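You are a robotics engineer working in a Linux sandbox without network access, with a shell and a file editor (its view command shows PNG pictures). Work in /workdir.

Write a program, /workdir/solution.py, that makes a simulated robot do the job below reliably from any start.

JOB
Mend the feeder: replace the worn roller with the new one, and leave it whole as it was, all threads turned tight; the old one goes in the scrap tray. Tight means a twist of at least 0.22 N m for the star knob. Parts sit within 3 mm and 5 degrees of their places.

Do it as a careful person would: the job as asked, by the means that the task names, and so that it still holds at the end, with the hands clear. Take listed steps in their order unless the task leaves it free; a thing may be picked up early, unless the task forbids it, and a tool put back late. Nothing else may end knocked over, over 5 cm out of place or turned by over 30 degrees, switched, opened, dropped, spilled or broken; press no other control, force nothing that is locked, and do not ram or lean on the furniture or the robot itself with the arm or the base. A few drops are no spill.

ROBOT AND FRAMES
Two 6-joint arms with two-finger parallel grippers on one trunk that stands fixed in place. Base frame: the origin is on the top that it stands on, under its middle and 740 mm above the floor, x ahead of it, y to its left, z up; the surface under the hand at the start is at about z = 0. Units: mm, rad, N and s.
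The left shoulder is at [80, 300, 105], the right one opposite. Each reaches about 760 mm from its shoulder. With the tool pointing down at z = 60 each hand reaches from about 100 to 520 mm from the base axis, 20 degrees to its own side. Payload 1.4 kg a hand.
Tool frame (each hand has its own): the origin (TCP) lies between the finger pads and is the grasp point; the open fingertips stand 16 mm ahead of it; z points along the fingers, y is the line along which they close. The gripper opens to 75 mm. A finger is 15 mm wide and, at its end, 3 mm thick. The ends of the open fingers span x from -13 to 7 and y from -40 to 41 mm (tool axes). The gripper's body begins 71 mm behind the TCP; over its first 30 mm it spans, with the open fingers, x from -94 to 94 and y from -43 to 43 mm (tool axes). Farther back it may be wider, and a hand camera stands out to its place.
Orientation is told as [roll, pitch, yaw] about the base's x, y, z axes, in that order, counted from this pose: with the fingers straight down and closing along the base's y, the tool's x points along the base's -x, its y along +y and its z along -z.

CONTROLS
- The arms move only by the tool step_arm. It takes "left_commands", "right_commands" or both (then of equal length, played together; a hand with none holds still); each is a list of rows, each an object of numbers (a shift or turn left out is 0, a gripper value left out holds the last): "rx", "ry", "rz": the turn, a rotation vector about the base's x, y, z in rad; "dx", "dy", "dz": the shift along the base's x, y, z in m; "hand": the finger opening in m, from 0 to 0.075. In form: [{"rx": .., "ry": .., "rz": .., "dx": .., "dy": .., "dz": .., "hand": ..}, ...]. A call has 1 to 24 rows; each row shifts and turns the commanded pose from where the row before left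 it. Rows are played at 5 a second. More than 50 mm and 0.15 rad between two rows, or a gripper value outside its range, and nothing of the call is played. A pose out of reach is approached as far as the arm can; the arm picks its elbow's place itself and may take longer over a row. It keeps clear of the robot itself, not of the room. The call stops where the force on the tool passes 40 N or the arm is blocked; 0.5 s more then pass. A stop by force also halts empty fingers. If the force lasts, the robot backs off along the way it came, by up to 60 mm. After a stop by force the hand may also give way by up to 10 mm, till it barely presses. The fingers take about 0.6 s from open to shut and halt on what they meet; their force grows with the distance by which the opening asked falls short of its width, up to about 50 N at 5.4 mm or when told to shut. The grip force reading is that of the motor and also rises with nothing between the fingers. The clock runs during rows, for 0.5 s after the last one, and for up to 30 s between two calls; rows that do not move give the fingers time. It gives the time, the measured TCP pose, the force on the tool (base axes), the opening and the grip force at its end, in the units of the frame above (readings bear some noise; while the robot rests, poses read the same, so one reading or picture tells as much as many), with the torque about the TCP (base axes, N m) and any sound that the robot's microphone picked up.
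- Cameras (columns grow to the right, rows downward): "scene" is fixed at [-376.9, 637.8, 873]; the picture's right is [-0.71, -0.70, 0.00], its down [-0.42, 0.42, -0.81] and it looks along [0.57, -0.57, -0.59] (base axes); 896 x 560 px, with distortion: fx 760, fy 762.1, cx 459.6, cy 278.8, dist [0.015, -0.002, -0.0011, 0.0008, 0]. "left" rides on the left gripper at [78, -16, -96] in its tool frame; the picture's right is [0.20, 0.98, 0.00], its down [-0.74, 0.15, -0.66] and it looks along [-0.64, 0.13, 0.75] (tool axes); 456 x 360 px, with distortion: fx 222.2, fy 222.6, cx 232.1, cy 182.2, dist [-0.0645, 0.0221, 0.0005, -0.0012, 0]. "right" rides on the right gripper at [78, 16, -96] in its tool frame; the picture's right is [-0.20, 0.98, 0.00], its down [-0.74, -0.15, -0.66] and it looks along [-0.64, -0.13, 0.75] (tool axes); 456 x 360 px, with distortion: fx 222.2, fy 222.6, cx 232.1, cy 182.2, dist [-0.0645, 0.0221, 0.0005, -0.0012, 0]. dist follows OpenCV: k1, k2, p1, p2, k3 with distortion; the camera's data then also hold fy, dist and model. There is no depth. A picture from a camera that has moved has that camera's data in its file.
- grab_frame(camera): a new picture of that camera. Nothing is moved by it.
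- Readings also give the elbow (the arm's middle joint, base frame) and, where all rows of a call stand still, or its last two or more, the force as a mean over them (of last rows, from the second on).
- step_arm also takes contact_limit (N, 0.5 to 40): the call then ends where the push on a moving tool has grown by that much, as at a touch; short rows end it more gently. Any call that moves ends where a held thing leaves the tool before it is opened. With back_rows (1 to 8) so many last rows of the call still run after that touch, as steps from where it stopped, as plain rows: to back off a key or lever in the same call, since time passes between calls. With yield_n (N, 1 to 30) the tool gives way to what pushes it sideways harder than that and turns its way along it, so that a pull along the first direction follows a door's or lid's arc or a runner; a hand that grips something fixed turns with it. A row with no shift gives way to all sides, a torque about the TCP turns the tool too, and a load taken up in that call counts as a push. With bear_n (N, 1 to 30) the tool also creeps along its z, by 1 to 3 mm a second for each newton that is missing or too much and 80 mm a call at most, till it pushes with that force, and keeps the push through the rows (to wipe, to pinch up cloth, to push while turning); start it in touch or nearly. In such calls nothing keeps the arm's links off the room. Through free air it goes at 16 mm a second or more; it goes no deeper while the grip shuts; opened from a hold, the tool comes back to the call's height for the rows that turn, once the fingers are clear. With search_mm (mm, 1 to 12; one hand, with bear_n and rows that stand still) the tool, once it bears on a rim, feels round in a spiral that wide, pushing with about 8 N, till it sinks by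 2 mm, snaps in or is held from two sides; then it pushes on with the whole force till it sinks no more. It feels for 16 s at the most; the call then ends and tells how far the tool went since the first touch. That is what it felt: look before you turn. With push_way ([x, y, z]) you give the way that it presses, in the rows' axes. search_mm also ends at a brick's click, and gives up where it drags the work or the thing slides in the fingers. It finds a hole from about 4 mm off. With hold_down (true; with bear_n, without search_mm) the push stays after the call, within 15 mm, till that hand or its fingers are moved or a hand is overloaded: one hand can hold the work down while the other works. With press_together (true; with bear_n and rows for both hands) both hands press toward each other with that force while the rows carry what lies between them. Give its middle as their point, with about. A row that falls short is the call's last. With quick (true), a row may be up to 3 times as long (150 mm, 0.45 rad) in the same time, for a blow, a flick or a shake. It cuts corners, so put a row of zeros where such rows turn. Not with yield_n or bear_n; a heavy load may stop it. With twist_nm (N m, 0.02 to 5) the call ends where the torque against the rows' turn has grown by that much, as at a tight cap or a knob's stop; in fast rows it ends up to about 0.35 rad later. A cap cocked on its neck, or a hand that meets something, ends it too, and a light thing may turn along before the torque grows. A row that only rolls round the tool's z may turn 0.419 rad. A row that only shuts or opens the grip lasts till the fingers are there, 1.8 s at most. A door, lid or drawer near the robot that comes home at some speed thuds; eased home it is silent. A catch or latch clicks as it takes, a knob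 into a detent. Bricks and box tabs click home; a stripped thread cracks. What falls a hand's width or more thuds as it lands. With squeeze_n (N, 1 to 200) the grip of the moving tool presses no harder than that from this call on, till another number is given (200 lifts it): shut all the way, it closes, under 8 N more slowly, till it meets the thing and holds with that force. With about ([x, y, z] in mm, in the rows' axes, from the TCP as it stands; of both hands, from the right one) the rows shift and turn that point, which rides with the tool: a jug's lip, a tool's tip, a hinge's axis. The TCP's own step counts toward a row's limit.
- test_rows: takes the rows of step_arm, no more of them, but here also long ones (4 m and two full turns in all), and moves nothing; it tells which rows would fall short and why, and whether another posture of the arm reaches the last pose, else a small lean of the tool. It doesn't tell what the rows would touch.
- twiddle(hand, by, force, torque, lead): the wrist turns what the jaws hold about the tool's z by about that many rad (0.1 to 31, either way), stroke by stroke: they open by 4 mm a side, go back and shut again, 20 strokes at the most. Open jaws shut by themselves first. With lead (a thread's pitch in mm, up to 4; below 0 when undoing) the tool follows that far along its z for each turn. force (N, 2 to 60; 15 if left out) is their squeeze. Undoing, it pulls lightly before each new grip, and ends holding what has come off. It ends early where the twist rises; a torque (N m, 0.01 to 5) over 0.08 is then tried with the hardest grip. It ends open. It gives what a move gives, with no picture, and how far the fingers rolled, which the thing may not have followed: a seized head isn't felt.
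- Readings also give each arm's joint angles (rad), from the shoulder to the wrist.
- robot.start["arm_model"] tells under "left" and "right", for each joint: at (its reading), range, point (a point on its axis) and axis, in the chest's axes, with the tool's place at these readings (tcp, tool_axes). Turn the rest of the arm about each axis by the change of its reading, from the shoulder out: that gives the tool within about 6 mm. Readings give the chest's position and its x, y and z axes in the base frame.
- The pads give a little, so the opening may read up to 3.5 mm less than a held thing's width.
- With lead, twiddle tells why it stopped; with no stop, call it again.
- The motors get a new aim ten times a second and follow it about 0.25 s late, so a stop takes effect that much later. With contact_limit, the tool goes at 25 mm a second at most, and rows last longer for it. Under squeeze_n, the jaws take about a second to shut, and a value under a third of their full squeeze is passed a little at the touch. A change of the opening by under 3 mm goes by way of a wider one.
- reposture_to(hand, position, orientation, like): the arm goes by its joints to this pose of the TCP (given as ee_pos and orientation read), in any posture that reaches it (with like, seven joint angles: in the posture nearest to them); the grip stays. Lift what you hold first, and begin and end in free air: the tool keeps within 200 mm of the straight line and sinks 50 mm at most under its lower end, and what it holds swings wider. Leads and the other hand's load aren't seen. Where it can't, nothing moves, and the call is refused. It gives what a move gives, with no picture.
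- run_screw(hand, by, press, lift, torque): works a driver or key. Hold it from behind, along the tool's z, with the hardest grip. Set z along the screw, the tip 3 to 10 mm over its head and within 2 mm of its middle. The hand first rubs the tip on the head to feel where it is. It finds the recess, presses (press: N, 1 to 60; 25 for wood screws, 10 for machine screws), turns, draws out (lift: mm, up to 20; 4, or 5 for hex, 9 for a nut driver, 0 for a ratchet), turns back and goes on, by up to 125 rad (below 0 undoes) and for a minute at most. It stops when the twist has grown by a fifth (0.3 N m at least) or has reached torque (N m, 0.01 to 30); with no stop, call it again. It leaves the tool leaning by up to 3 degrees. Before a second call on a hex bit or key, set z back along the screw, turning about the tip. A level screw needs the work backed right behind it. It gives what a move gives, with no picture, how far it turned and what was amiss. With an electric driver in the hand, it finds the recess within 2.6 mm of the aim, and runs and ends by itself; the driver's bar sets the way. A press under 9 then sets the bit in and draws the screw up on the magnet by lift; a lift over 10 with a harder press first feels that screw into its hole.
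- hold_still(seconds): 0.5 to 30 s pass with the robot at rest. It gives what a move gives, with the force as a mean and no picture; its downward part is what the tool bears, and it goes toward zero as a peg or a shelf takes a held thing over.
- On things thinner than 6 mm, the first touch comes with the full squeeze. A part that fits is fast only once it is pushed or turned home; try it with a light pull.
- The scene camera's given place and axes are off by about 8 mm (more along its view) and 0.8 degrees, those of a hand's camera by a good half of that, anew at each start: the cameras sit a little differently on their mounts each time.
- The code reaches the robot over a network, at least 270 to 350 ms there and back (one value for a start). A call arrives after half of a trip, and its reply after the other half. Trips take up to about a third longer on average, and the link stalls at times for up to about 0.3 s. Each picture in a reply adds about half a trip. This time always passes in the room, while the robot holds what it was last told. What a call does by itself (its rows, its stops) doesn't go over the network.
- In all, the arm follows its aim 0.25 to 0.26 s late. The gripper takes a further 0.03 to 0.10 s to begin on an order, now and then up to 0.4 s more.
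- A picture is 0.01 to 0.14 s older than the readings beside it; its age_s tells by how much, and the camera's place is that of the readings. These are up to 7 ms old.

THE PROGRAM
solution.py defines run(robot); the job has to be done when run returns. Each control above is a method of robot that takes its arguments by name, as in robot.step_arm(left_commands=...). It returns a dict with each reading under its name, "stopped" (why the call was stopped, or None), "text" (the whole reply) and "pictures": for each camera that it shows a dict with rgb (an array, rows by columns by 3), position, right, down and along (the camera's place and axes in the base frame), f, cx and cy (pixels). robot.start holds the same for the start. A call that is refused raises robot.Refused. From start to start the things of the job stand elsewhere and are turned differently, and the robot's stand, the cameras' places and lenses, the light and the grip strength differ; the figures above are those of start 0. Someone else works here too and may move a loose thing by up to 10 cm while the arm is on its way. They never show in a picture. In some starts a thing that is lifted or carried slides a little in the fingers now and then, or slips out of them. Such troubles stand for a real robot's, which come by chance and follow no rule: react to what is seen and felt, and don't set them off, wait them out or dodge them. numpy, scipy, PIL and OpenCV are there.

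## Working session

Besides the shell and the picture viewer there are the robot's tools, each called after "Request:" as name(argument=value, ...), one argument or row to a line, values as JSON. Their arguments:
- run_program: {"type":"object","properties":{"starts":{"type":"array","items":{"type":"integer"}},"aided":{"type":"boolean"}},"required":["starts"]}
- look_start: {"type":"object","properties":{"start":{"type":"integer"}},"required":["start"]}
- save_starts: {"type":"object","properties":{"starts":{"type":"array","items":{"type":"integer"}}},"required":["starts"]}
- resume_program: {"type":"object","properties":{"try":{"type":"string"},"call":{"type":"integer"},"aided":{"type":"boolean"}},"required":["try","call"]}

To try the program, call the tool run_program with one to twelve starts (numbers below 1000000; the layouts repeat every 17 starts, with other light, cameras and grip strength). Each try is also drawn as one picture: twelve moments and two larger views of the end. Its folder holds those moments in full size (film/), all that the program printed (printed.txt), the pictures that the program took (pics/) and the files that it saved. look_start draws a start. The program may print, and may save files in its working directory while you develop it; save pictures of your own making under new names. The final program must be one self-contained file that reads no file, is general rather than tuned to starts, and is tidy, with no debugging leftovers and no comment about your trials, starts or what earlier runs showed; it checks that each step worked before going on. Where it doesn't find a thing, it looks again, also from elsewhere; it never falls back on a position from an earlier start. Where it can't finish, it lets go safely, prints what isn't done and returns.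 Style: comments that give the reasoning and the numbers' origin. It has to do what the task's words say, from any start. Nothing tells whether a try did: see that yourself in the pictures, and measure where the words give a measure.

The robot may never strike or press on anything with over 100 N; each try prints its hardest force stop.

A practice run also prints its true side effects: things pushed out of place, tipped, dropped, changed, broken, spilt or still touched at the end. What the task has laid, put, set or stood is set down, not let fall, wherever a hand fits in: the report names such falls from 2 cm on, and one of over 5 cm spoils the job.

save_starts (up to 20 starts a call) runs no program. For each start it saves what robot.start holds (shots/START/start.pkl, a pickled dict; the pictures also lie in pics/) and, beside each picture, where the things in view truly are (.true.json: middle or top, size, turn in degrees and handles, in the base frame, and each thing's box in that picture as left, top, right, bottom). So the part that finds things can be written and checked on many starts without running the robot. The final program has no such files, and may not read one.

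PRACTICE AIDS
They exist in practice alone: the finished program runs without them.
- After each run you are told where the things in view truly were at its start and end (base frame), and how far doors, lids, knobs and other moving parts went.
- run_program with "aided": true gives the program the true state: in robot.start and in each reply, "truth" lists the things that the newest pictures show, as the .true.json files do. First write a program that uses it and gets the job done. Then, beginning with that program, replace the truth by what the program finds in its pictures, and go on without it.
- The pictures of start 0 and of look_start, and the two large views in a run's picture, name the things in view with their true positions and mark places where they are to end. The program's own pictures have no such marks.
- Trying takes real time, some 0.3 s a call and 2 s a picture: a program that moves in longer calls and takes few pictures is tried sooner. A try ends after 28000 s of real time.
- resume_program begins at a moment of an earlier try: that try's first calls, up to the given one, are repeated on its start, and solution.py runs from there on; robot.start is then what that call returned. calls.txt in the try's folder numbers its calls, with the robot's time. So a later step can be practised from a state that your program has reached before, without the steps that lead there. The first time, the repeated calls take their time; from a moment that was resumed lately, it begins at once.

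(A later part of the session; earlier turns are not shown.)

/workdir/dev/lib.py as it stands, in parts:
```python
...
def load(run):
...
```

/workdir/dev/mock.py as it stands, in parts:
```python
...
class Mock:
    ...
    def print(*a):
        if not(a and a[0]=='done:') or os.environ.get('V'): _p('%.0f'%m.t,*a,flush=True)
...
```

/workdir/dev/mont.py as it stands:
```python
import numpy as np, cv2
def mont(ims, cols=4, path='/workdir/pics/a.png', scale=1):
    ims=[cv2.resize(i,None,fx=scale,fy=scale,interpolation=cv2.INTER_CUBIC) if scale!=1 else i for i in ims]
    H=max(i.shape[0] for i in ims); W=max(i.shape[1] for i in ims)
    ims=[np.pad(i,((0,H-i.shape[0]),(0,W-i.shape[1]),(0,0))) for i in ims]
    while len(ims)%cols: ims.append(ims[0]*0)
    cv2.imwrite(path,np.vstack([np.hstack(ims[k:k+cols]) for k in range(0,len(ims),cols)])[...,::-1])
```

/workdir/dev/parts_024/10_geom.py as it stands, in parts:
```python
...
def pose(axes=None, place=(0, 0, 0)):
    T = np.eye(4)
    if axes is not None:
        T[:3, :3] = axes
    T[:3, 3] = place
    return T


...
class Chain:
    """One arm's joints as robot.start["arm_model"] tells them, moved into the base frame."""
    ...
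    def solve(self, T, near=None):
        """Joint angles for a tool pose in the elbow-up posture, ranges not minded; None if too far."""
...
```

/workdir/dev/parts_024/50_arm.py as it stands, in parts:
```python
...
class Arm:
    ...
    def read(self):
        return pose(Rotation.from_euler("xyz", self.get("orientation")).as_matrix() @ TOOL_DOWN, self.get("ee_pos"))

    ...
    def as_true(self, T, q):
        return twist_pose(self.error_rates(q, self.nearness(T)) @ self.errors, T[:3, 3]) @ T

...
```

```bash
cd /workdir; python3 dev/t_steer.py 025_start31 160 246 | cut -c1-200
```

```text
160 l 10 cmd [ 301.0  505.4 -841.1  340.4    4.2    0.8] got [ 302.5  474.7 -832.2  310.7    0.7   12.3] diff [ -1.5  30.7  -8.9  29.7   3.5 -11.5] [] 0.040
162 l 1 cmd [ -6.6 -21.8  56.5 -10.6   3.7  -1.4] got [-4.1  0.9 31.8  2.2 -1.7 -1.1] diff [ -2.5 -22.7  24.7 -12.8   5.4  -0.2] [] 0.039
164 l 1 cmd [ -1.1   1.6 -17.7  11.4   4.6  -0.9] got [-1.3 -0.6 -1.5 -0.5  4.6 -1.3] diff [  0.2   2.2 -16.3  11.9  -0.1   0.4] [] 0.039
165 l 1 cmd [  0.4  -7.5  29.0 -13.2   0.4   0.6] got [-0.2  1.3  7.9  0.6  1.1  1.3] diff [  0.6  -8.8  21.1 -13.8  -0.7  -0.7] [] 0.040
166 l 1 cmd [  0.4   0.6 -23.8  11.2  -1.1  -0.9] got [-0.6 -0.2 -5.7  0.5 -0.9 -6.3] diff [  1.0   0.9 -18.1  10.7  -0.2   5.4] [] 0.039
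167 l 1 cmd [  1.3  -8.7  27.0 -14.4   0.4  12.3] got [ 1.9  1.1 -7.7  2.2 -0.1  6.1] diff [ -0.6  -9.8  34.8 -16.7   0.4   6.2] [] 0.039
169 l 1 cmd [-0.2  1.1  0.6 10.9 -0.6 -0.6] got [-1.4 -2.8 18.5 -1.4 -1.3  1.9] diff [  1.2   3.9 -17.9  12.3   0.7  -2.5] [] 0.039
170 l 1 cmd [  1.5  -6.1 -16.8 -13.1   1.1  -8.9] got [  0.6  -3.3 -18.8  -0.0   2.6  -2.3] diff [  0.8  -2.8   2.1 -13.1  -1.5  -6.6] [] 0.039
171 l 1 cmd [ 0.5 23.8 15.8 13.0 -8.0 -0.0] got [ 1.5  2.3  7.8  0.3 -3.4 -1.9] diff [-1.0 21.5  8.1 12.8 -4.6  1.9] [] 0.040
173 l 1 cmd [  0.3  -1.5  -0.7 -11.4   8.4   9.0] got [ 0.9  0.1 11.6 -0.4  1.2  1.3] diff [ -0.6  -1.6 -12.2 -11.0   7.2   7.7] [] 0.040
174 l 1 cmd [ -0.9   7.7 -41.8  13.7   0.6   0.9] got [ -0.0   8.2 -30.0  -3.2   1.1   1.2] diff [ -0.9  -0.4 -11.9  16.9  -0.5  -0.3] [] 0.040
175 l 1 cmd [ -0.6 -27.4  34.2  -8.6  -0.1  -0.1] got [-1.9 -0.5  9.0  2.9 -0.3 -0.5] diff [  1.2 -26.9  25.2 -11.5   0.2   0.4] [] 0.039
176 l 1 cmd [ 1.2 -9.9 10.2 -4.9  0.2  0.4] got [ 0.5 -4.2  1.5  2.7  0.0  0.5] diff [ 0.8 -5.7  8.6 -7.5  0.1 -0.1] [] 0.039
178 l 1 cmd [ 0.3 -0.2  1.2 10.7  0.2  0.0] got [ 0.6 -4.6  9.3 -0.6  0.7  4.4] diff [-0.4  4.4 -8.1 11.4 -0.5 -4.4] [] 0.039
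179 l 3 cmd [  0.0  -9.4  59.5 -56.0  -0.5  -4.2] got [  2.3  -8.7  34.5 -15.4   3.1  -0.3] diff [ -2.3  -0.6  25.0 -40.6  -3.6  -3.9] ['contact_limit'] 0.054
180 l 24 cmd [  5.0  17.1 -15.3   6.8   0.0  -0.0] got [  1.3  -6.3  10.8   6.4  -0.2 -10.1] diff [  3.7  23.4 -26.0   0.4   0.2  10.1] [] 0.044
181 l 1 cmd [ 0.0  0.0 -0.1  0.1 -0.0  0.0] got [ 0.0  0.9 -1.8  0.9  0.0  0.0] diff [-0.0 -0.8  1.7 -0.9 -0.0  0.0] ['contact_limit'] 0.045
182 l 1 cmd [ -0.1 -21.7 -50.0  42.6   0.9   0.1] got [  1.2  -2.9 -49.0   6.3   1.0   2.4] diff [ -1.3 -18.8  -1.0  36.3  -0.0  -2.3] ['contact_limit'] 0.039
184 l 1 cmd [ -7.8  38.7  -3.3   7.1 -10.7   4.0] got [-5.6  8.8  6.9 -2.9 -7.9  1.0] diff [ -2.2  29.9 -10.2  10.1  -2.8   3.0] [] 0.040
185 l 1 cmd [ 8.0  3.1 20.2 -8.4  9.7  2.7] got [  2.1  17.1   3.5   2.4   3.3   3.9] diff [  5.8 -14.0  16.7 -10.7   6.4  -1.1] [] 0.040
186 l 1 cmd [  0.8 -31.4   2.9  -5.0   0.3  -1.1] got [ 3.4 -9.1  7.1  0.4  1.3  1.4] diff [ -2.6 -22.3  -4.2  -5.4  -1.0  -2.5] [] 0.037
187 l 1 cmd [ -7.8  21.7 -35.5  13.7  -1.5  -9.2] got [ -4.3  -0.9 -12.5  -1.6   0.6  -1.7] diff [ -3.4  22.6 -23.0  15.3  -2.1  -7.6] [] 0.039
189 l 1 cmd [ -1.2 -24.4  29.8 -13.7  -1.3  -1.6] got [-1.5 -2.5  0.6  1.3 -0.9 -1.4] diff [  0.3 -21.9  29.2 -14.9  -0.4  -0.2] [] 0.039
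191 l 3 cmd [ -0.4  -8.8  65.5 -49.9  -1.6  -1.5] got [  0.7 -14.6  48.5 -15.6   0.5   1.8] diff [ -1.1   5.8  17.0 -34.3  -2.2  -3.3] ['contact_limit'] 0.054
192 l 24 cmd [  5.0  17.0 -15.1   6.7  -0.0   6.6] got [-0.5  1.4  1.6  2.3 -1.8 -3.7] diff [  5.5  15.6 -16.7   4.4   1.8  10.3] [] 0.049
193 l 1 cmd [-0.0  0.0 -0.2  0.1  0.0  0.0] got [-0.2  0.4 -0.6  0.2 -0.0 -0.2] diff [ 0.2 -0.3  0.5 -0.1  0.0  0.2] ['contact_limit'] 0.051
194 l 1 cmd [ -0.5   5.2 -65.3  54.5   0.6  -0.3] got [  1.8   8.1 -48.4  10.4   1.2  -0.8] diff [ -2.3  -2.9 -16.9  44.1  -0.6   0.5] ['contact_limit'] 0.039
196 l 3 cmd [  1.3  -1.6  72.3 -50.8  -1.1   4.0] got [-1.6  2.1 32.1 -3.7 -0.3  2.0] diff [  2.9  -3.6  40.1 -47.1  -0.8   2.0] ['contact_limit'] 0.044
197 l 24 cmd [  0.1   0.1 -15.2   6.7   0.2   0.0] got [  3.5 -10.6  16.3 -20.4  -1.0  -4.9] diff [ -3.4  10.7 -31.6  27.2   1.3   4.9] [] 0.063
198 l 1 cmd [-0.0  0.1 -0.2  0.2  0.1 -0.1] got [-0.0  0.1 -0.6  0.5  0.0 -0.0] diff [-0.0 -0.0  0.3 -0.3  0.1 -0.1] ['contact_limit'] 0.063
199 l 1 cmd [  0.5 -30.6 -35.7  30.8   1.3   0.2] got [ -0.9  -5.2 -38.1  23.9   0.6   7.1] diff [  1.4 -25.4   2.4   7.0   0.7  -6.8] ['contact_limit'] 0.039
201 l 11 cmd [  190.2 -1024.2  1859.8  -793.7    -9.1   713.3] got [  189.2 -1024.2  1833.0  -757.0    -4.0   716.2] diff [  1.0  -0.0  26.9 -36.7  -5.2  -2.8] [] 0.370
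203 l 3 cmd [  12.0   48.7  162.8 -221.3   20.6    8.0] got [  13.6   39.1  151.9 -203.9   10.7    7.7] diff [ -1.5   9.7  10.9 -17.4   9.9   0.3] ['contact_limit'] 0.581
204 l 3 cmd [  0.6  15.7  39.6 -55.0   0.2   0.7] got [  3.5  12.9  32.9 -45.8   0.1   1.5] diff [-2.8  2.8  6.7 -9.2  0.1 -0.8] ['contact_limit'] 0.627
205 l 1 cmd [  4.1 -18.4 -27.9  27.3  -9.9   0.1] got [ 2.2 -5.0 -3.9 10.7  0.3  4.2] diff [  1.8 -13.4 -24.0  16.6 -10.2  -4.1] [] 0.616
206 l 1 cmd [-0.0 -0.0  0.0  0.0 -0.0  0.0] got [ 2.0 -1.5 -5.2  0.8 -1.3 -1.0] diff [-2.0  1.5  5.2 -0.8  1.3  1.0] [] 0.614
207 l 4 cmd [ -1.8 -48.2 -92.0 139.1  -0.2  -1.9] got [ -0.2 -44.9 -97.6 141.6  -0.1  -0.2] diff [-1.6 -3.3  5.7 -2.5 -0.1 -1.7] [] 0.477
210 l 3 cmd [ -7.1 -10.8  24.9  -1.8  11.6  17.3] got [ -6.5 -14.1  16.2  -0.7   4.8  10.4] diff [-0.6  3.3  8.7 -1.1  6.8  6.8] [] 0.477
212 l 2 cmd [  -7.1   47.5  106.8 -149.1    2.9   48.2] got [  -2.7   36.6  100.7 -139.1    6.1   49.3] diff [ -4.4  10.9   6.1 -10.0  -3.2  -1.1] ['contact_limit'] 0.620
214 l 1 cmd [-12.0  -1.1  13.0 -13.8  -9.4  42.3] got [-11.6   2.3  16.8 -21.7  -3.1  44.3] diff [-0.4 -3.4 -3.8  7.9 -6.3 -2.0] [] 0.639
215 l 1 cmd [ -0.9 -19.9 -19.3  14.5  -0.8  -9.1] got [-1.5 -5.2 -3.6  7.7 -2.0 -1.5] diff [  0.6 -14.7 -15.7   6.8   1.2  -7.6] [] 0.632
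216 l 1 cmd [-0.0 -0.0  0.0  0.0 -0.0  0.0] got [-0.3 -4.5 -0.2 -1.6 -3.6 -0.4] diff [ 0.3  4.5  0.2  1.6  3.6  0.4] [] 0.634
217 l 2 cmd [ -2.2 -36.6 -56.2  84.4  -4.5  -1.1] got [ -6.6 -27.7 -57.7  83.4  -3.2  -4.6] diff [ 4.4 -8.9  1.5  1.0 -1.3  3.5] ['contact_limit'] 0.552
219 l 13 cmd [ -495.1   572.5  -867.2   338.4   -12.0 -1138.6] got [ -482.0   551.7  -868.9   314.2     4.6 -1123.6] diff [-13.0  20.8   1.7  24.2 -16.6 -15.0] [] 0.042
221 l 1 cmd [-2.5  0.3 46.4  7.8 14.3 -5.4] got [-2.0  5.9 35.8  4.5  9.6 -6.3] diff [-0.6 -5.5 10.6  3.4  4.7  0.8] [] 0.040
222 l 1 cmd [ -0.6 -23.0 -17.4   1.8  -1.1   1.0] got [-0.9 -3.7  1.8 -0.8 -0.4 -1.8] diff [  0.3 -19.3 -19.2   2.6  -0.8   2.8] [] 0.039
223 l 1 cmd [  0.6 -11.7  25.7 -15.8  -0.3   9.6] got [ 0.3 -4.1 -3.4  0.9  0.5  6.6] diff [  0.3  -7.5  29.1 -16.7  -0.7   3.1] [] 0.039
225 l 3 cmd [ -0.4 -11.7  64.4 -50.3  -2.9  -2.7] got [  0.2 -16.9  45.3 -23.5   1.2  -0.0] diff [ -0.7   5.2  19.1 -26.8  -4.1  -2.6] ['contact_limit'] 0.061
226 l 24 cmd [  5.0  17.0 -15.2   6.7   0.0  -0.1] got [-1.0 -1.2  4.5  2.3 -4.9 -8.1] diff [  6.0  18.2 -19.7   4.4   4.9   8.1] [] 0.059
227 l 1 cmd [ 0.0  0.0 -0.1  0.1  0.0 -0.0] got [ 0.2 -1.0  1.2 -0.2  0.0  0.2] diff [-0.2  1.0 -1.3  0.3  0.0 -0.2] ['contact_limit'] 0.058
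228 l 1 cmd [ -0.5   5.4 -65.4  54.4   0.4  -0.1] got [ -0.1  13.6 -59.1  19.7   1.7   1.3] diff [-0.4 -8.3 -6.3 34.7 -1.2 -1.4] ['contact_limit'] 0.040
230 l 1 cmd [  3.1  -1.3  33.1 -11.6   1.0   5.7] got [ 0.2  1.7 10.7  0.9 -0.2  7.5] diff [  2.8  -3.0  22.5 -12.5   1.1  -1.8] [] 0.040
231 l 1 cmd [  2.6   6.9 -23.2  12.6   0.3  -8.7] got [ 3.9 -0.9  1.0 -0.1 -0.1 -2.1] diff [ -1.4   7.8 -24.2  12.7   0.5  -6.6] [] 0.039
233 l 3 cmd [ -0.1 -24.8  76.4 -56.0  -1.2  -1.3] got [ 1.1 -4.4 31.0 -9.1  2.4  0.2] diff [ -1.2 -20.4  45.4 -46.9  -3.6  -1.5] ['contact_limit'] 0.047
234 l 24 cmd [ -0.0  17.0 -15.2   6.7   0.0   6.5] got [  0.6 -10.9  18.3 -15.4   1.3  -1.0] diff [ -0.6  27.9 -33.5  22.1  -1.3   7.6] [] 0.061
235 l 1 cmd [ 0.0  0.0 -0.1  0.1  0.1 -0.1] got [-0.0 -0.0 -0.0  0.0  0.0  0.0] diff [ 0.0  0.0 -0.1  0.1  0.1 -0.1] ['contact_limit'] 0.061
236 l 1 cmd [  0.4 -21.3 -49.9  42.4   0.9   0.1] got [  1.2   4.3 -38.6  21.3   1.8   3.8] diff [ -0.8 -25.7 -11.2  21.1  -0.9  -3.7] ['contact_limit'] 0.037
238 l 1 cmd [ -7.9  22.6   0.9 -12.1 -11.5 -11.6] got [ -5.2   3.1  -1.5  -0.9 -12.7  -8.9] diff [ -2.7  19.6   2.4 -11.2   1.2  -2.8] [] 0.040
239 l 1 cmd [  7.2  12.1 -13.1  14.0  13.0  10.1] got [ 6.6  6.1 -4.5  0.8 10.0  7.3] diff [ 0.5  6.1 -8.5 13.3  2.9  2.9] [] 0.039
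240 l 1 cmd [ -9.3 -20.7  22.2 -12.2  -8.8  -9.9] got [-7.2 -0.9  0.3 -0.1 -6.1 -5.1] diff [ -2.0 -19.8  21.9 -12.0  -2.7  -4.9] [] 0.040
243 l 1 cmd [ -0.5  23.1 -20.6  12.2  10.2   8.2] got [ 0.0 -0.0  0.8 -1.5  7.2  1.9] diff [ -0.6  23.1 -21.3  13.7   3.0   6.3] [] 0.040
245 l 3 cmd [  0.4  -6.7  74.3 -52.1  -1.6   0.3] got [ -2.4  15.9  21.6 -15.8  -5.0   0.7] diff [  2.8 -22.6  52.7 -36.4   3.3  -0.3] ['contact_limit'] 0.056
246 l 15 cmd [   2.8  -80.7  417.8 -338.8   -0.2    2.0] got [   2.7  -77.4  395.8 -323.5    0.3    0.9] diff [  0.1  -3.3  22.0 -15.3  -0.5   1.1] ['contact_limit'] 0.339
```

```bash
cd /workdir; cat > dev/t_cmd.py <<'E'
exec(open('/workdir/dev/lib.py').read())
np.set_printoptions(precision=1,suppress=True,linewidth=220,floatmode='fixed',sign=' ')
def seq(run):
    L=load(run); st=L[0]['start']; out=[]
    ch={h:Chain(st['arm_model'][h],np.array(st['chest position'])) for h in('left','right')}
    rd=lambda r,h: pose(Rotation.from_euler('xyz',r[h+'_orientation']).as_matrix()@TOOL_DOWN,r[h+'_ee_pos'])
    cmd={h:rd(st,h) for h in ch}
    for e in L:
        if e['what']!='call' or e['name']!='step_arm': continue
        k=e['args']; h='left' if 'left_commands' in k else 'right'; rows=k[h+'_commands']; r=e['reply']
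        q1=np.array(r[h+'_joint angles'])[ch[h].used]
        for w in rows: cmd[h]=pose(rot([w.get(x,0) for x in('rx','ry','rz')])@cmd[h][:3,:3],cmd[h][:3,3]+[1000*w.get(x,0) for x in('dx','dy','dz')])
        if r['stopped'] or 'out of reach' in r['text']: cmd[h]=rd(r,h)
        qr=ch[h].solve(rd(r,h),q1); qc=ch[h].solve(cmd[h],q1)
        out.append(dict(n=e['n'],h=h,rows=len(rows),opt=[x for x in k if 'comm' not in x],q=q1,qr=qr,qc=qc,ch=ch[h],text=r['text'],stopped=r['stopped'],t=e['t'],F=r[h+'_contact_force'],M=r[h+'_ft_torque'],T=rd(r,h),C=cmd[h]))
    return out
if __name__=='__main__':
    S=seq(sys.argv[1]); print(S[0]['ch'].range.T.round(3).tolist())
    for s in S:
        if int(sys.argv[2])<=s['n']<=int(sys.argv[3]): print(s['n'],s['h'][0],s['rows'],'lead',(s['qc']-s['qr'])*1000,'q-qr',(s['q']-s['qr'])*1000,'q4 %.3f cmd %.3f'%(s['q'][3],s['qc'][3]),s['opt'],'STOP' if s['stopped'] else '')
    if len(sys.argv)>4: print([s['text'] for s in S if s['n']==int(sys.argv[4])][0])
E
python3 dev/t_cmd.py 025_start31 150 248 167 | cut -c1-200
```

```text
[[-2.583, -1.536, 0.035, -1.536, 0.035, -2.059], [3.019, 2.059, 3.054, 1.536, 3.107, 2.059]]
151 r 19 lead [ 9.1 -6.5 15.0 -7.2  7.8 13.2] q-qr [-0.4  0.9 -0.5  0.5  0.3 -0.3] q4 1.517 cmd 1.509 [] 
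152 l 20 lead [  6.5  -1.0  15.8 -17.1   0.3  -4.3] q-qr [-0.1  0.9 -1.0  0.0 -1.3 -0.1] q4 1.058 cmd 1.041 [] 
154 l 2 lead [  8.1   8.7  18.1 -19.4   0.4  11.2] q-qr [-0.1  0.7 -1.1 -0.3 -0.6  0.9] q4 0.920 cmd 0.901 ['contact_limit'] 
156 l 1 lead [  5.1  10.5  16.0 -19.4   0.7  12.1] q-qr [ 0.8  1.3 -1.0  1.2  0.3  0.3] q4 0.908 cmd 0.887 [] 
157 l 1 lead [  3.9   7.9  16.9 -21.2  -0.3   7.1] q-qr [ 0.6 -0.2 -0.0  0.4 -0.6 -0.7] q4 0.909 cmd 0.887 [] 
158 l 2 lead [  3.5  -7.8   3.2 -11.9   2.8   5.6] q-qr [-1.1  0.2 -0.4 -0.3 -0.8 -0.5] q4 0.991 cmd 0.979 ['contact_limit'] 
160 l 10 lead [  1.9  21.0 -19.1  32.7   4.4  -5.8] q-qr [ 0.9  3.0 -2.5  1.9  0.3 -0.2] q4 1.496 cmd 1.527 [] 
162 l 1 lead [-0.7 -1.8  6.5 19.2  9.9 -5.9] q-qr [ 0.1  1.5 -1.8  0.7  1.9  1.0] q4 1.497 cmd 1.515 [] 
164 l 1 lead [ -0.5   0.5 -10.0  31.2   9.8  -5.4] q-qr [-0.6  2.1 -2.3  1.2  0.3  1.2] q4 1.497 cmd 1.527 [] 
165 l 1 lead [ 0.1 -8.3 11.3 17.2  9.1 -6.1] q-qr [-0.4 -1.2  0.8 -0.4 -0.8 -0.0] q4 1.496 cmd 1.514 [] 
166 l 1 lead [ 1.2 -7.3 -7.4 28.3  8.9 -0.8] q-qr [ 0.2  1.0 -0.5  0.0  0.2  0.3] q4 1.497 cmd 1.525 [] 
167 l 1 lead [  0.6 -16.9  27.1  11.8   9.1   5.5] q-qr [ 0.4 -0.1  1.3 -2.2  0.2  1.2] q4 1.497 cmd 1.511 [] 
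169 l 1 lead [  1.8 -13.3   9.9  23.7   9.9   2.8] q-qr [-0.2  0.6  0.9 -0.8  1.5 -0.7] q4 1.497 cmd 1.521 [] 
170 l 1 lead [  2.6 -15.8  11.4  10.9   8.5  -3.7] q-qr [ 1.2 -0.4  1.0 -0.7 -1.1  0.7] q4 1.497 cmd 1.509 [] 
171 l 1 lead [ 1.7  5.8 20.7 22.3  3.8 -2.0] q-qr [ 0.7 -0.8  1.3 -2.0  0.3  0.6] q4 1.496 cmd 1.520 [] 
173 l 1 lead [  0.9   4.4   7.6  12.0  10.5   5.9] q-qr [-0.2 -0.9  0.8 -1.5 -1.0  1.3] q4 1.496 cmd 1.510 [] 
174 l 1 lead [ 0.0  4.2 -5.3 29.7 10.0  5.6] q-qr [-0.2  1.7 -1.0  1.6 -0.1  0.1] q4 1.496 cmd 1.524 [] 
175 l 1 lead [  1.3 -22.6  19.5  18.5  10.2   5.9] q-qr [ 0.7  0.1 -0.9 -0.3  0.2  0.5] q4 1.497 cmd 1.516 [] 
176 l 1 lead [  2.1 -27.8  26.9  11.7  10.3   5.9] q-qr [ 0.2 -0.7  2.6 -2.9  0.2  0.1] q4 1.497 cmd 1.512 [] 
178 l 1 lead [  1.7 -23.6  19.3  22.8   9.9   1.4] q-qr [-0.5 -2.1  0.2 -2.3 -0.5  0.6] q4 1.497 cmd 1.522 [] 
179 l 3 lead [ -0.5 -22.9  41.7 -16.5   6.3  -2.4] q-qr [ 0.2 -1.8  3.5 -2.2  0.4  0.9] q4 1.482 cmd 1.468 ['contact_limit'] 
180 l 24 lead [  3.2   0.1  16.6 -16.7   6.5   7.7] q-qr [-1.1  0.5 -2.3  1.5 -1.5 -0.0] q4 1.492 cmd 1.474 [] 
181 l 1 lead [  3.2  -0.8  18.3 -17.6   6.5   7.7] q-qr [-1.1 -0.4 -0.5 -0.4 -1.5 -1.0] q4 1.491 cmd 1.474 ['contact_limit'] 
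182 l 1 lead [  1.9 -19.0  15.5  19.9   6.5   5.4] q-qr [-0.3 -0.9  0.2 -1.0  0.4 -0.4] q4 1.497 cmd 1.518 ['contact_limit'] 
184 l 1 lead [-0.4 11.0  6.6 28.6  3.5  7.9] q-qr [ 0.2  1.0 -1.4  0.8  0.3 -1.4] q4 1.496 cmd 1.524 [] 
185 l 1 lead [ 5.5 -2.6 23.3 17.6  9.8  7.3] q-qr [-0.9 -0.5  0.6 -1.7 -0.0 -0.3] q4 1.496 cmd 1.515 [] 
186 l 1 lead [  3.0 -24.2  16.8  13.7   9.0   4.9] q-qr [-0.3 -0.4  0.6  0.8  0.6  0.3] q4 1.499 cmd 1.512 [] 
187 l 1 lead [-0.6 -1.8 -5.8 28.8  6.9 -2.8] q-qr [ 0.0  0.3 -0.9  0.5  0.1 -0.1] q4 1.497 cmd 1.525 [] 
189 l 1 lead [ -0.3 -23.5  22.7  14.3   6.5  -3.1] q-qr [ 0.5 -1.2  0.5 -0.8 -1.1  1.4] q4 1.497 cmd 1.512 [] 
191 l 3 lead [ -1.3 -16.1  36.6 -18.6   4.5  -6.3] q-qr [-0.1 -1.4  2.3 -0.8 -1.6 -0.4] q4 1.482 cmd 1.464 ['contact_limit'] 
192 l 24 lead [  4.2  -0.8  20.5 -14.5   6.3   4.0] q-qr [ 0.4  1.2 -1.2  2.0 -1.8  0.3] q4 1.487 cmd 1.471 [] 
193 l 1 lead [  4.4  -1.1  21.0 -14.6   6.3   4.2] q-qr [ 0.6  0.8 -0.6 -0.3 -1.7  0.4] q4 1.485 cmd 1.471 ['contact_limit'] 
194 l 1 lead [ 2.1 -3.9  3.4 30.0  5.7  4.7] q-qr [-0.2  0.7  0.2  0.9 -0.9 -0.7] q4 1.497 cmd 1.526 ['contact_limit'] 
196 l 3 lead [  5.0  -5.1  39.7 -15.6   4.7   6.6] q-qr [ 0.4 -1.0  0.8 -0.5 -0.6  1.3] q4 1.492 cmd 1.477 ['contact_limit'] 
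197 l 24 lead [  1.5   5.0   8.9  11.4   5.8  11.5] q-qr [-0.0  1.6 -1.6  1.0  0.5  0.2] q4 1.473 cmd 1.483 [] 
198 l 1 lead [  1.5   4.9   9.2  11.1   5.9  11.4] q-qr [-0.0  1.5 -1.0  0.5  0.5  0.2] q4 1.473 cmd 1.484 ['contact_limit'] 
199 l 1 lead [  2.9 -19.4   9.1  19.5   6.6   4.6] q-qr [-1.1  1.3 -1.8 -0.2 -0.2  0.1] q4 1.497 cmd 1.517 ['contact_limit'] 
201 l 11 lead [ 9.1 -9.6 13.1 -4.2 -0.1  6.8] q-qr [ 0.4  1.5 -1.9  2.4  0.6 -0.6] q4 1.166 cmd 1.159 [] 
203 l 3 lead [  7.5   5.4  20.2 -22.9   9.9   7.1] q-qr [-0.9  1.0 -0.4 -0.7  0.8 -0.9] q4 0.955 cmd 0.933 ['contact_limit'] 
204 l 3 lead [  4.7  10.1  25.6 -32.7  10.0   6.3] q-qr [-0.3 -0.9  1.4 -0.6  0.7 -0.4] q4 0.909 cmd 0.877 ['contact_limit'] 
205 l 1 lead [  6.5  -3.9   2.0 -15.9  -0.1   2.3] q-qr [-0.6 -1.0 -0.7 -0.2 -1.6 -0.7] q4 0.920 cmd 0.904 [] 
206 l 1 lead [  4.5  -2.4   7.2 -16.7   1.2   3.3] q-qr [ 0.5  0.5 -0.5  1.0  1.7  0.4] q4 0.922 cmd 0.904 [] 
207 l 4 lead [  2.9  -6.7  13.4 -18.7   1.1   1.5] q-qr [ 0.7 -1.3 -0.9 -0.8  1.7  0.6] q4 1.059 cmd 1.041 [] 
210 l 3 lead [  2.4  -3.4  21.9 -19.7   8.0   8.4] q-qr [ 0.3  0.7 -1.0 -0.1 -0.0  0.3] q4 1.059 cmd 1.039 [] 
212 l 2 lead [ -2.1  13.5  23.7 -30.9   4.6   7.1] q-qr [ 1.0  0.8  1.3 -1.9  0.8 -0.0] q4 0.916 cmd 0.887 ['contact_limit'] 
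214 l 1 lead [ -2.8  10.5  19.6 -23.1  -2.1   4.8] q-qr [ 0.5  1.6 -1.7  1.0 -1.1  0.6] q4 0.897 cmd 0.873 [] 
215 l 1 lead [ -2.2  -4.7   4.2 -16.1  -1.0  -2.8] q-qr [ 0.0 -0.2 -0.1  0.3 -1.1 -0.9] q4 0.904 cmd 0.888 [] 
216 l 1 lead [ -1.9  -0.2   4.5 -14.6   2.7  -2.4] q-qr [ 0.4  1.2 -0.9 -0.1  0.5  1.5] q4 0.902 cmd 0.888 [] 
217 l 2 lead [  2.5  -9.0   5.7 -13.5   1.3   1.1] q-qr [-0.0  0.3 -0.7 -0.5  0.7  0.1] q4 0.984 cmd 0.971 ['contact_limit'] 
219 l 13 lead [-2.8 11.1 -2.0 24.6  3.5 -6.7] q-qr [-0.4  0.6  0.1  0.1 -0.1  0.8] q4 1.494 cmd 1.519 [] 
221 l 1 lead [-3.4  5.6 10.7 25.7  8.5 -5.2] q-qr [ 0.5 -1.0  2.8 -2.0  0.1 -0.1] q4 1.496 cmd 1.524 [] 
222 l 1 lead [ -3.1 -12.7 -11.0  29.9   7.6  -2.5] q-qr [ 1.4  0.7  0.0 -0.2  0.5  1.6] q4 1.497 cmd 1.527 [] 
223 l 1 lead [ -2.8 -20.5  18.5  13.2   6.7   0.5] q-qr [-0.8 -0.2  1.5 -1.2  0.0 -2.0] q4 1.497 cmd 1.511 [] 
225 l 3 lead [ -3.5 -13.9  34.9 -12.4   2.7  -2.1] q-qr [ 0.9  0.1  1.5 -0.3 -1.1  0.1] q4 1.475 cmd 1.463 ['contact_limit'] 
226 l 24 lead [ 2.5  4.2 15.6 -8.2  7.6  6.0] q-qr [-0.1 -0.7 -0.0 -0.6  0.8 -0.8] q4 1.477 cmd 1.469 [] 
227 l 1 lead [ 2.3  5.2 14.3 -7.9  7.7  5.8] q-qr [-0.2  0.3 -1.2  0.6  0.8 -0.9] q4 1.478 cmd 1.469 ['contact_limit'] 
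228 l 1 lead [ 2.0 -3.5  8.6 26.6  6.4  4.5] q-qr [-0.2 -0.8  2.1 -2.0 -0.9 -0.2] q4 1.496 cmd 1.525 ['contact_limit'] 
230 l 1 lead [ 4.8 -6.0 30.8 13.8  7.3  2.7] q-qr [-0.4 -2.5  4.5 -2.8  1.3 -0.6] q4 1.496 cmd 1.513 [] 
231 l 1 lead [ 3.6  1.4  7.1 26.3  8.1 -3.7] q-qr [ 0.7 -1.7  1.5 -1.8  1.4 -0.6] q4 1.497 cmd 1.525 [] 
233 l 3 lead [  2.4 -16.8  48.2 -18.6   4.5  -5.3] q-qr [-0.4 -0.7  1.1 -0.9  0.0  1.2] q4 1.489 cmd 1.471 ['contact_limit'] 
234 l 24 lead [  1.7  10.9  15.2   3.2   3.2   2.3] q-qr [ 1.0  1.1 -2.1  0.4 -1.3  0.3] q4 1.475 cmd 1.478 [] 
235 l 1 lead [  1.7  10.9  15.1   3.3   3.3   2.2] q-qr [ 1.0  1.1 -2.1  0.4 -1.3  0.3] q4 1.475 cmd 1.478 ['contact_limit'] 
236 l 1 lead [  0.9 -14.6   3.0  25.1   2.3  -1.5] q-qr [-0.3  0.9 -4.1  2.6 -1.1  0.4] q4 1.499 cmd 1.521 ['contact_limit'] 
238 l 1 lead [-1.8  5.1  5.5 13.7  3.8 -4.4] q-qr [ 0.9 -0.2  1.4  0.5  1.5  0.3] q4 1.496 cmd 1.509 [] 
239 l 1 lead [-1.3 11.1 -2.6 26.7  6.4 -1.3] q-qr [ 0.3  0.6 -0.9  0.6 -1.5  0.1] q4 1.497 cmd 1.523 [] 
240 l 1 lead [-3.4 -8.5 18.6 15.1  4.0 -6.4] q-qr [ 0.5 -0.6 -1.1 -0.3  0.7  0.1] q4 1.496 cmd 1.511 [] 
243 l 1 lead [-4.1 14.5 -2.3 28.4  6.8  0.1] q-qr [ 0.5  1.4 -1.9  1.2 -1.5  1.2] q4 1.496 cmd 1.523 [] 
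245 l 3 lead [-1.3 -5.2 46.0 -6.4 10.1 -0.2] q-qr [ 0.9  0.5  1.3  0.3  0.4  0.6] q4 1.480 cmd 1.473 ['contact_limit'] 
246 l 15 lead [-1.1 10.0 37.4 -9.7  9.5  0.8] q-qr [ 0.2  2.5 -4.0  2.6  0.1 -0.3] q4 1.197 cmd 1.185 ['contact_limit'] 
247 l 1 lead [-3.4 10.0  5.8 15.8  1.8  0.8] q-qr [ 0.8  2.4 -3.6  2.6  0.8  0.6] q4 1.211 cmd 1.224 [] 
248 l 1 lead [ -0.6   7.1  13.4 -15.6   5.6   1.6] q-qr [-0.5  1.5 -1.0  1.2  0.6  1.4] q4 1.241 cmd 1.224 [] 
t: 415.5
left_ee_pos: [369.5, 36.3, 137.3]
left_orientation: [0.033, -0.066, -1.66]
left_contact_force: [1.5, -2.0, 0.5]
left_ft_torque: [-0.15, -0.09, -0.03]
left_width: 47.1
left_finger_force: 60.0
left_joint angles: [0.777, 0.613, 0.0, 0.963, 1.497, 1.541, -0.88]
left_elbow: [182.1, 180.1, 321.1]
right_ee_pos: [164.8, -484.8, 176.1]
right_orientation: [-0.051, -0.004, -1.002]
right_contact_force: [0.5, -0.2, 0.4]
right_ft_torque: [-0.02, -0.02, -0.02]
right_width: 66.0
right_finger_force: 0.1
right_joint angles: [-1.014, -0.047, 0.0, 1.667, 1.517, 1.621, -0.012]
right_elbow: [64.1, -306.1, 369.1]
left joints allow a turn about the tool's z of: [1.047, 0.0]
chest position: [-0.0, -0.1, 105.0]
chest axes: [[1.0, 0.0, 0.0], [0.0, 1.0, 0.0], [0.0, 0.0, 1.0]]
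```

```bash
cd /workdir; cat > /tmp/t.py <<'E'
exec(open('/workdir/dev/t_cmd.py').read().split("if __name__")[0])
np.set_printoptions(precision=3,floatmode='fixed')
for run in '013_start0 013_start1 013_start3 013_start6 014_start19 014_start21 014_start22 014_start24 015_start25 015_start26 015_start27 017_start26 017_start27 017_start28 017_start29 025_start31 025_start34 025_start35 025_start39'.split():
    try: S=seq(run); L=load(run)
    except Exception as e: print(run,e); continue
    for h in('left','right'):
        lk=[e for e in L if e['what']=='look' and e['side']==h]
        if not lk: continue
        s=[x for x in S if x['h']==h and x['qc'] is not None and x['qr'] is not None and not x['opt']]
        hi=[x for x in s if x['qc'][3]>1.505]; lo=[x for x in s if 1.2<x['qc'][3]<1.44]
        f=lambda X,j:np.array([x['qc'][j]-x['qr'][j] for x in X])*1000
        print(run,h[0],'off4 %+.3f'%lk[-1]['errors'][1],'n',len(hi),'max q4 %.3f'%max(x['q'][3] for x in s),'max cmd %.3f'%max(x['qc'][3] for x in s),
          'lead4 hi %5.1f lo %5.1f'%(np.median(f(hi,3)) if hi else np.nan,np.median(f(lo,3)) if lo else np.nan),'sd3 hi %4.1f lo %4.1f'%(f(hi,2).std() if hi else np.nan,f(lo,2).std() if lo else np.nan), 'reach',sum('out of reach' in x['text'] for x in S if x['h']==h))
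E
python3 /tmp/t.py 2>&1 | grep -v Warn
```

```text
013_start0 l off4 -0.076 n 7 max q4 1.527 max cmd 1.522 lead4 hi  -1.5 lo  -7.9 sd3 hi 12.6 lo  4.6 reach 0
013_start0 r off4 -0.031 n 6 max q4 1.518 max cmd 1.525 lead4 hi   7.1 lo   3.5 sd3 hi  6.5 lo  8.6 reach 0
013_start1 l off4 +0.002 n 6 max q4 1.529 max cmd 1.524 lead4 hi   4.1 lo   3.0 sd3 hi  5.5 lo 26.7 reach 0
013_start1 r off4 +0.021 n 4 max q4 1.513 max cmd 1.519 lead4 hi   3.3 lo  -3.4 sd3 hi  5.4 lo 18.2 reach 0
013_start3 l off4 +0.025 n 7 max q4 1.515 max cmd 1.516 lead4 hi   1.0 lo  -7.4 sd3 hi  7.4 lo 18.1 reach 0
013_start6 l off4 +0.020 n 9 max q4 1.534 max cmd 1.555 lead4 hi   0.2 lo  -0.8 sd3 hi 11.8 lo 14.9 reach 0
014_start19 l off4 +0.012 n 8 max q4 1.524 max cmd 1.522 lead4 hi   1.7 lo   2.9 sd3 hi  7.2 lo 16.4 reach 0
014_start21 l off4 -0.009 n 7 max q4 1.522 max cmd 1.526 lead4 hi  -1.9 lo  -6.9 sd3 hi  5.0 lo 18.4 reach 0
014_start22 l off4 +0.006 n 7 max q4 1.538 max cmd 1.524 lead4 hi   3.7 lo -12.6 sd3 hi  8.0 lo 12.9 reach 0
014_start22 r off4 -0.091 n 8 max q4 1.532 max cmd 1.535 lead4 hi   2.3 lo   3.9 sd3 hi  6.5 lo 14.8 reach 0
014_start24 l off4 -0.021 n 12 max q4 1.527 max cmd 1.540 lead4 hi   5.8 lo   0.9 sd3 hi 24.0 lo  9.3 reach 0
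014_start24 r off4 +0.002 n 10 max q4 1.518 max cmd 1.519 lead4 hi   3.4 lo  -4.6 sd3 hi 15.6 lo 15.8 reach 0
015_start25 l off4 +0.014 n 6 max q4 1.520 max cmd 1.522 lead4 hi   3.4 lo   0.8 sd3 hi 10.1 lo 16.4 reach 0
015_start26 l off4 -0.025 n 8 max q4 1.525 max cmd 1.525 lead4 hi   2.1 lo  -6.1 sd3 hi  7.0 lo 17.4 reach 0
015_start27 l off4 +0.064 n 5 max q4 1.522 max cmd 1.540 lead4 hi  18.5 lo   nan sd3 hi  7.0 lo  nan reach 1
017_start26 l off4 -0.027 n 8 max q4 1.525 max cmd 1.525 lead4 hi   2.3 lo   1.9 sd3 hi  9.2 lo 12.8 reach 1
017_start27 l off4 +0.068 n 9 max q4 1.522 max cmd 1.535 lead4 hi  32.6 lo   1.8 sd3 hi  9.6 lo 27.5 reach 0
017_start27 r off4 -0.004 n 10 max q4 1.520 max cmd 1.523 lead4 hi   5.9 lo   1.9 sd3 hi 18.3 lo  8.2 reach 0
017_start28 l off4 -0.048 n 11 max q4 1.529 max cmd 1.528 lead4 hi  -1.2 lo  -2.1 sd3 hi 10.1 lo 16.2 reach 0
017_start29 l off4 -0.012 n 9 max q4 1.525 max cmd 1.526 lead4 hi   3.2 lo   0.7 sd3 hi 18.2 lo 15.1 reach 0
025_start31 l off4 +0.059 n 35 max q4 1.527 max cmd 1.533 lead4 hi  22.3 lo -15.6 sd3 hi 13.3 lo 16.5 reach 0
025_start31 r off4 +0.002 n 9 max q4 1.527 max cmd 1.525 lead4 hi   3.1 lo  -2.8 sd3 hi 18.2 lo 14.1 reach 0
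025_start34 l off4 -0.075 n 14 max q4 1.529 max cmd 1.527 lead4 hi   3.4 lo -14.6 sd3 hi 14.1 lo 18.0 reach 0
025_start34 r off4 -0.031 n 12 max q4 1.531 max cmd 1.530 lead4 hi   5.4 lo   6.4 sd3 hi 11.9 lo 11.8 reach 0
025_start35 l off4 -0.006 n 17 max q4 1.539 max cmd 1.574 lead4 hi   7.0 lo   1.8 sd3 hi 24.9 lo 11.8 reach 0
025_start35 r off4 +0.021 n 7 max q4 1.520 max cmd 1.522 lead4 hi   3.5 lo  -5.4 sd3 hi 18.4 lo 14.0 reach 0
025_start39 l off4 +0.007 n 13 max q4 1.524 max cmd 1.525 lead4 hi   1.6 lo  -0.3 sd3 hi  8.1 lo 14.9 reach 0
025_start39 r off4 -0.095 n 10 max q4 1.522 max cmd 1.526 lead4 hi   3.1 lo  -1.7 sd3 hi 13.5 lo 10.6 reach 0
```

```bash
cd /workdir; cat > /tmp/t.py <<'E'
exec(open('/workdir/dev/t_cmd.py').read().split("if __name__")[0])
np.set_printoptions(precision=3,floatmode='fixed')
for run in '017_start27 025_start31'.split():
    S=seq(run); L=load(run); h='left'
    lk=[e for e in L if e['what']=='look' and e['side']==h]; print(run,[l['errors'][[1,2,3,15,16,17]] for l in lk[2::12]], lk[-1]['errors'][12:15])
    for x in S:
        if x['h']==h and x['qc'] is not None and x['qc'][3]>1.49 and not (run[0:3]=='025' and 162<x['n']<248): print(x['n'],x['rows'],x['q'],'cmd4 %.3f'%x['qc'][3],x['T'][:3,3].round(),'reach' if 'reach' in x['text'] else '')
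E
python3 /tmp/t.py 2>&1 | grep -v Warn
```

```text
017_start27 [array([ 0.075,  0.006, -0.013, -0.004,  0.003,  0.001]), array([ 0.069,  0.002, -0.021,  0.000,  0.007,  0.001]), array([ 0.068,  0.001, -0.022,  0.000,  0.009,  0.002]), array([ 0.070,  0.001, -0.023,  0.001,  0.010,  0.001])] [ 0.002 -0.002  0.000]
1 4 [ 0.009  0.386  1.154  1.494  1.564  0.009] cmd4 1.527 [ 405.000  296.000  174.000] 
2 16 [-1.023 -0.016  1.644  1.520  1.573 -0.035] cmd4 1.535 [ 172.000  487.000  175.000] 
6 1 [-1.023 -0.016  1.646  1.522  1.573 -0.035] cmd4 1.535 [ 172.000  486.000  175.000] 
8 1 [-1.023 -0.016  1.646  1.522  1.573 -0.035] cmd4 1.535 [ 172.000  486.000  175.000] 
10 24 [ 0.627  0.412  1.100  1.496  1.569  0.016] cmd4 1.529 [ 347.000   91.000  177.000] 
11 1 [ 0.705  0.422  1.089  1.496  1.573  0.019] cmd4 1.534 [ 332.000   67.000  176.000] 
13 10 [ 0.445  0.325  1.244  1.497  1.545  0.709] cmd4 1.510 [ 347.000  127.000  174.000] 
116 8 [ 0.709  0.672  0.915  1.473  1.571 -0.052] cmd4 1.498 [ 370.000   38.000  124.000] 
159 18 [ 0.785  0.611  0.948  1.484  1.562 -0.759] cmd4 1.518 [ 369.000   32.000  142.000] 
161 1 [ 0.784  0.606  1.007  1.487  1.567 -0.777] cmd4 1.503 [ 362.000   42.000  130.000] 
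162 1 [ 0.778  0.597  0.986  1.484  1.562 -0.778] cmd4 1.493 [ 366.000   40.000  138.000] 
169 1 [ 0.780  0.604  0.979  1.484  1.564 -0.775] cmd4 1.493 [ 367.000   39.000  137.000] 
191 10 [ 0.709  0.684  0.878  1.473  1.567 -0.061] cmd4 1.520 [ 375.000   33.000  128.000] 
193 1 [ 0.709  0.682  0.942  1.475  1.562 -0.059] cmd4 1.498 [ 365.000   40.000  115.000] 
214 9 [ 0.791  0.611  0.960  1.484  1.553 -0.750] cmd4 1.502 [ 365.000   31.000  139.000] 
025_start31 [array([ 0.068,  0.026,  0.086, -0.003,  0.003,  0.001]), array([ 0.063,  0.022,  0.083,  0.002,  0.008,  0.001]), array([ 0.062,  0.021,  0.082,  0.002,  0.009,  0.001]), array([ 0.062,  0.021,  0.082,  0.002,  0.011,  0.002]), array([ 0.060,  0.022,  0.083,  0.003,  0.014,  0.001])] [-0.003 -0.003 -0.000]
1 4 [ 0.009  0.387  1.154  1.499  1.564  0.009] cmd4 1.527 [ 404.000  296.000  173.000] 
2 16 [-1.019 -0.024  1.644  1.527  1.578 -0.026] cmd4 1.533 [ 171.000  485.000  177.000] 
6 1 [-1.021 -0.024  1.646  1.527  1.578 -0.026] cmd4 1.533 [ 171.000  485.000  176.000] 
8 1 [-1.021 -0.024  1.646  1.527  1.578 -0.026] cmd4 1.533 [ 171.000  485.000  176.000] 
10 24 [ 0.623  0.407  1.119  1.501  1.567  0.003] cmd4 1.526 [ 344.000   95.000  175.000] 
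11 1 [ 0.698  0.435  1.077  1.503  1.567  0.002] cmd4 1.526 [ 334.000   69.000  175.000] 
13 9 [ 0.440  0.342  1.218  1.499  1.524  0.593] cmd4 1.503 [ 350.000  128.000  175.000] 
160 10 [ 0.782  0.613  0.935  1.496  1.538 -0.880] cmd4 1.527 [ 372.000   31.000  144.000] 
162 1 [ 0.777  0.613  0.967  1.497  1.538 -0.880] cmd4 1.515 [ 368.000   36.000  136.000] 
258 14 [ 0.707  0.693  0.867  1.485  1.543 -0.166] cmd4 1.490 [ 376.000   34.000  127.000] 
```

```bash
cd /workdir; cat > /tmp/t.py <<'E'
exec(open('/workdir/dev/t_cmd.py').read().split("if __name__")[0])
np.set_printoptions(precision=3,floatmode='fixed')
class K: pass
for run in '013_start1 013_start3 013_start6 014_start19 015_start25 017_start27 025_start31 025_start35 025_start39 025_start34'.split():
  S=seq(run); L=load(run); link=K(); link.reading=L[0]['start']
  for h in ('left','right'):
    lk=[e for e in L if e['what']=='look' and e['side']==h]
    if not lk: continue
    a=Arm(link,h); a.errors=lk[-1]['errors'].copy(); a.errors[-6:]=0; out=[]
    for x in S:
        if x['h']==h and x['qc'] is not None and x['qc'][3]>1.49 and not x['opt'] and x['rows']>1:
            Tt=a.as_true(x['T'],x['qr']); qt=a.chain.solve(Tt,x['qr'])
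            Ct=a.as_true(x['C'],x['qc']); qct=a.chain.solve(Ct,x['qr'])
            out.append('%.3f/%.3f:%+3.0f'%(qt[3],qct[3],1000*(x['qc'][3]-x['qr'][3])))
    print(run,h[0],'%.3f'%a.errors[1],' '.join(out))
E
python3 /tmp/t.py 2>&1 | grep -v Warn
```

```text
013_start1 l 0.002 1.516/1.517: +2 1.506/1.513: +7 1.535/1.525: -9 1.504/1.502: -2 1.512/1.510: -2
013_start1 r 0.021 1.552/1.555: +4 1.529/1.533: +4
013_start3 l 0.025 1.526/1.533: +7 1.529/1.531: +2 1.529/1.531: +2 1.533/1.534: +1 1.530/1.527: -3 1.515/1.518: +3
013_start6 l 0.020 1.546/1.546: +0 1.536/1.537: +1 1.528/1.525: -3 1.536/1.534: -1 1.547/1.540: -7 1.518/1.523: +4 1.531/1.535: +5 1.534/1.534: +0 1.525/1.528: +3 1.564/1.582:+18 1.506/1.515:+10
014_start19 l 0.012 1.538/1.537: -1 1.531/1.534: +3 1.518/1.523: +5 1.543/1.543: -0 1.534/1.532: -1 1.521/1.522: +1
015_start25 l 0.014 1.528/1.535: +8 1.528/1.533: +4 1.522/1.523: +1 1.526/1.518: -7 1.514/1.512: -1 1.511/1.511: +0
017_start27 l 0.068 1.580/1.612:+33 1.578/1.592:+14 1.582/1.615:+33 1.577/1.589:+13 1.584/1.615:+26 1.592/1.627:+34 1.590/1.641:+46 1.587/1.610:+21
017_start27 r -0.004 1.520/1.526: +6 1.516/1.520: +5 1.513/1.516: +3 1.468/1.497:+29 1.479/1.505:+26 1.499/1.507: +8 1.512/1.518: +6 1.494/1.517:+23 1.512/1.518: +6
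025_start31 l 0.059 1.575/1.604:+30 1.577/1.582: +6 1.575/1.602:+26 1.579/1.579: +1 1.581/1.616:+33 1.581/1.607:+25 1.587/1.590: +5
025_start31 r 0.002 1.548/1.548: +0 1.518/1.523: +5 1.491/1.508:+17 1.504/1.520:+16 1.530/1.523: -7 1.512/1.508: -4 1.521/1.514: -7 1.506/1.532:+26 1.510/1.516: +6
025_start35 l -0.006 1.503/1.512: +9 1.509/1.514: +5 1.497/1.501: +4 1.504/1.513:+10 1.506/1.517:+11 1.531/1.582:+48 1.535/1.588:+47 1.523/1.551:+24 1.566/1.553:-10 1.517/1.524: +7 1.520/1.531:+11 1.480/1.491:+11 1.513/1.519: +6 1.484/1.496:+12 1.515/1.516: +1
025_start35 r 0.021 1.558/1.561: +3 1.532/1.537: +5 1.505/1.523:+18 1.506/1.526:+20 1.532/1.528: -4 1.509/1.512: +3 1.527/1.553:+26 1.514/1.517: +3
025_start39 l 0.007 1.524/1.529: +5 1.520/1.524: +3 1.522/1.520: -2 1.528/1.530: +2 1.516/1.519: +3 1.492/1.500: +8 1.516/1.509: -7 1.540/1.534: -5 1.511/1.519: +8 1.528/1.526: -2 1.518/1.516: -2 1.496/1.496: -1 1.518/1.521: +3 1.508/1.519:+11
025_start39 r -0.095 1.400/1.401: -1 1.437/1.442: +5 1.416/1.407:-10 1.351/1.378:+27 1.377/1.379: +3 1.434/1.447:+12 1.435/1.439: +3 1.441/1.447: +5
025_start34 l -0.075 1.428/1.434: +5 1.454/1.458: +4 1.418/1.418: +1 1.415/1.409: -6 1.404/1.425:+19 1.413/1.426:+12 1.428/1.427: -3 1.458/1.451: -8 1.460/1.450:-10 1.397/1.401: +3 1.453/1.457: +4 1.450/1.449: -2
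025_start34 r -0.031 1.474/1.478: +4 1.484/1.490: +6 1.486/1.484: -2 1.486/1.487: +0 1.482/1.491: +9 1.457/1.466: +9 1.474/1.491:+17 1.458/1.470:+12 1.457/1.460: +4 1.486/1.491: +5
```

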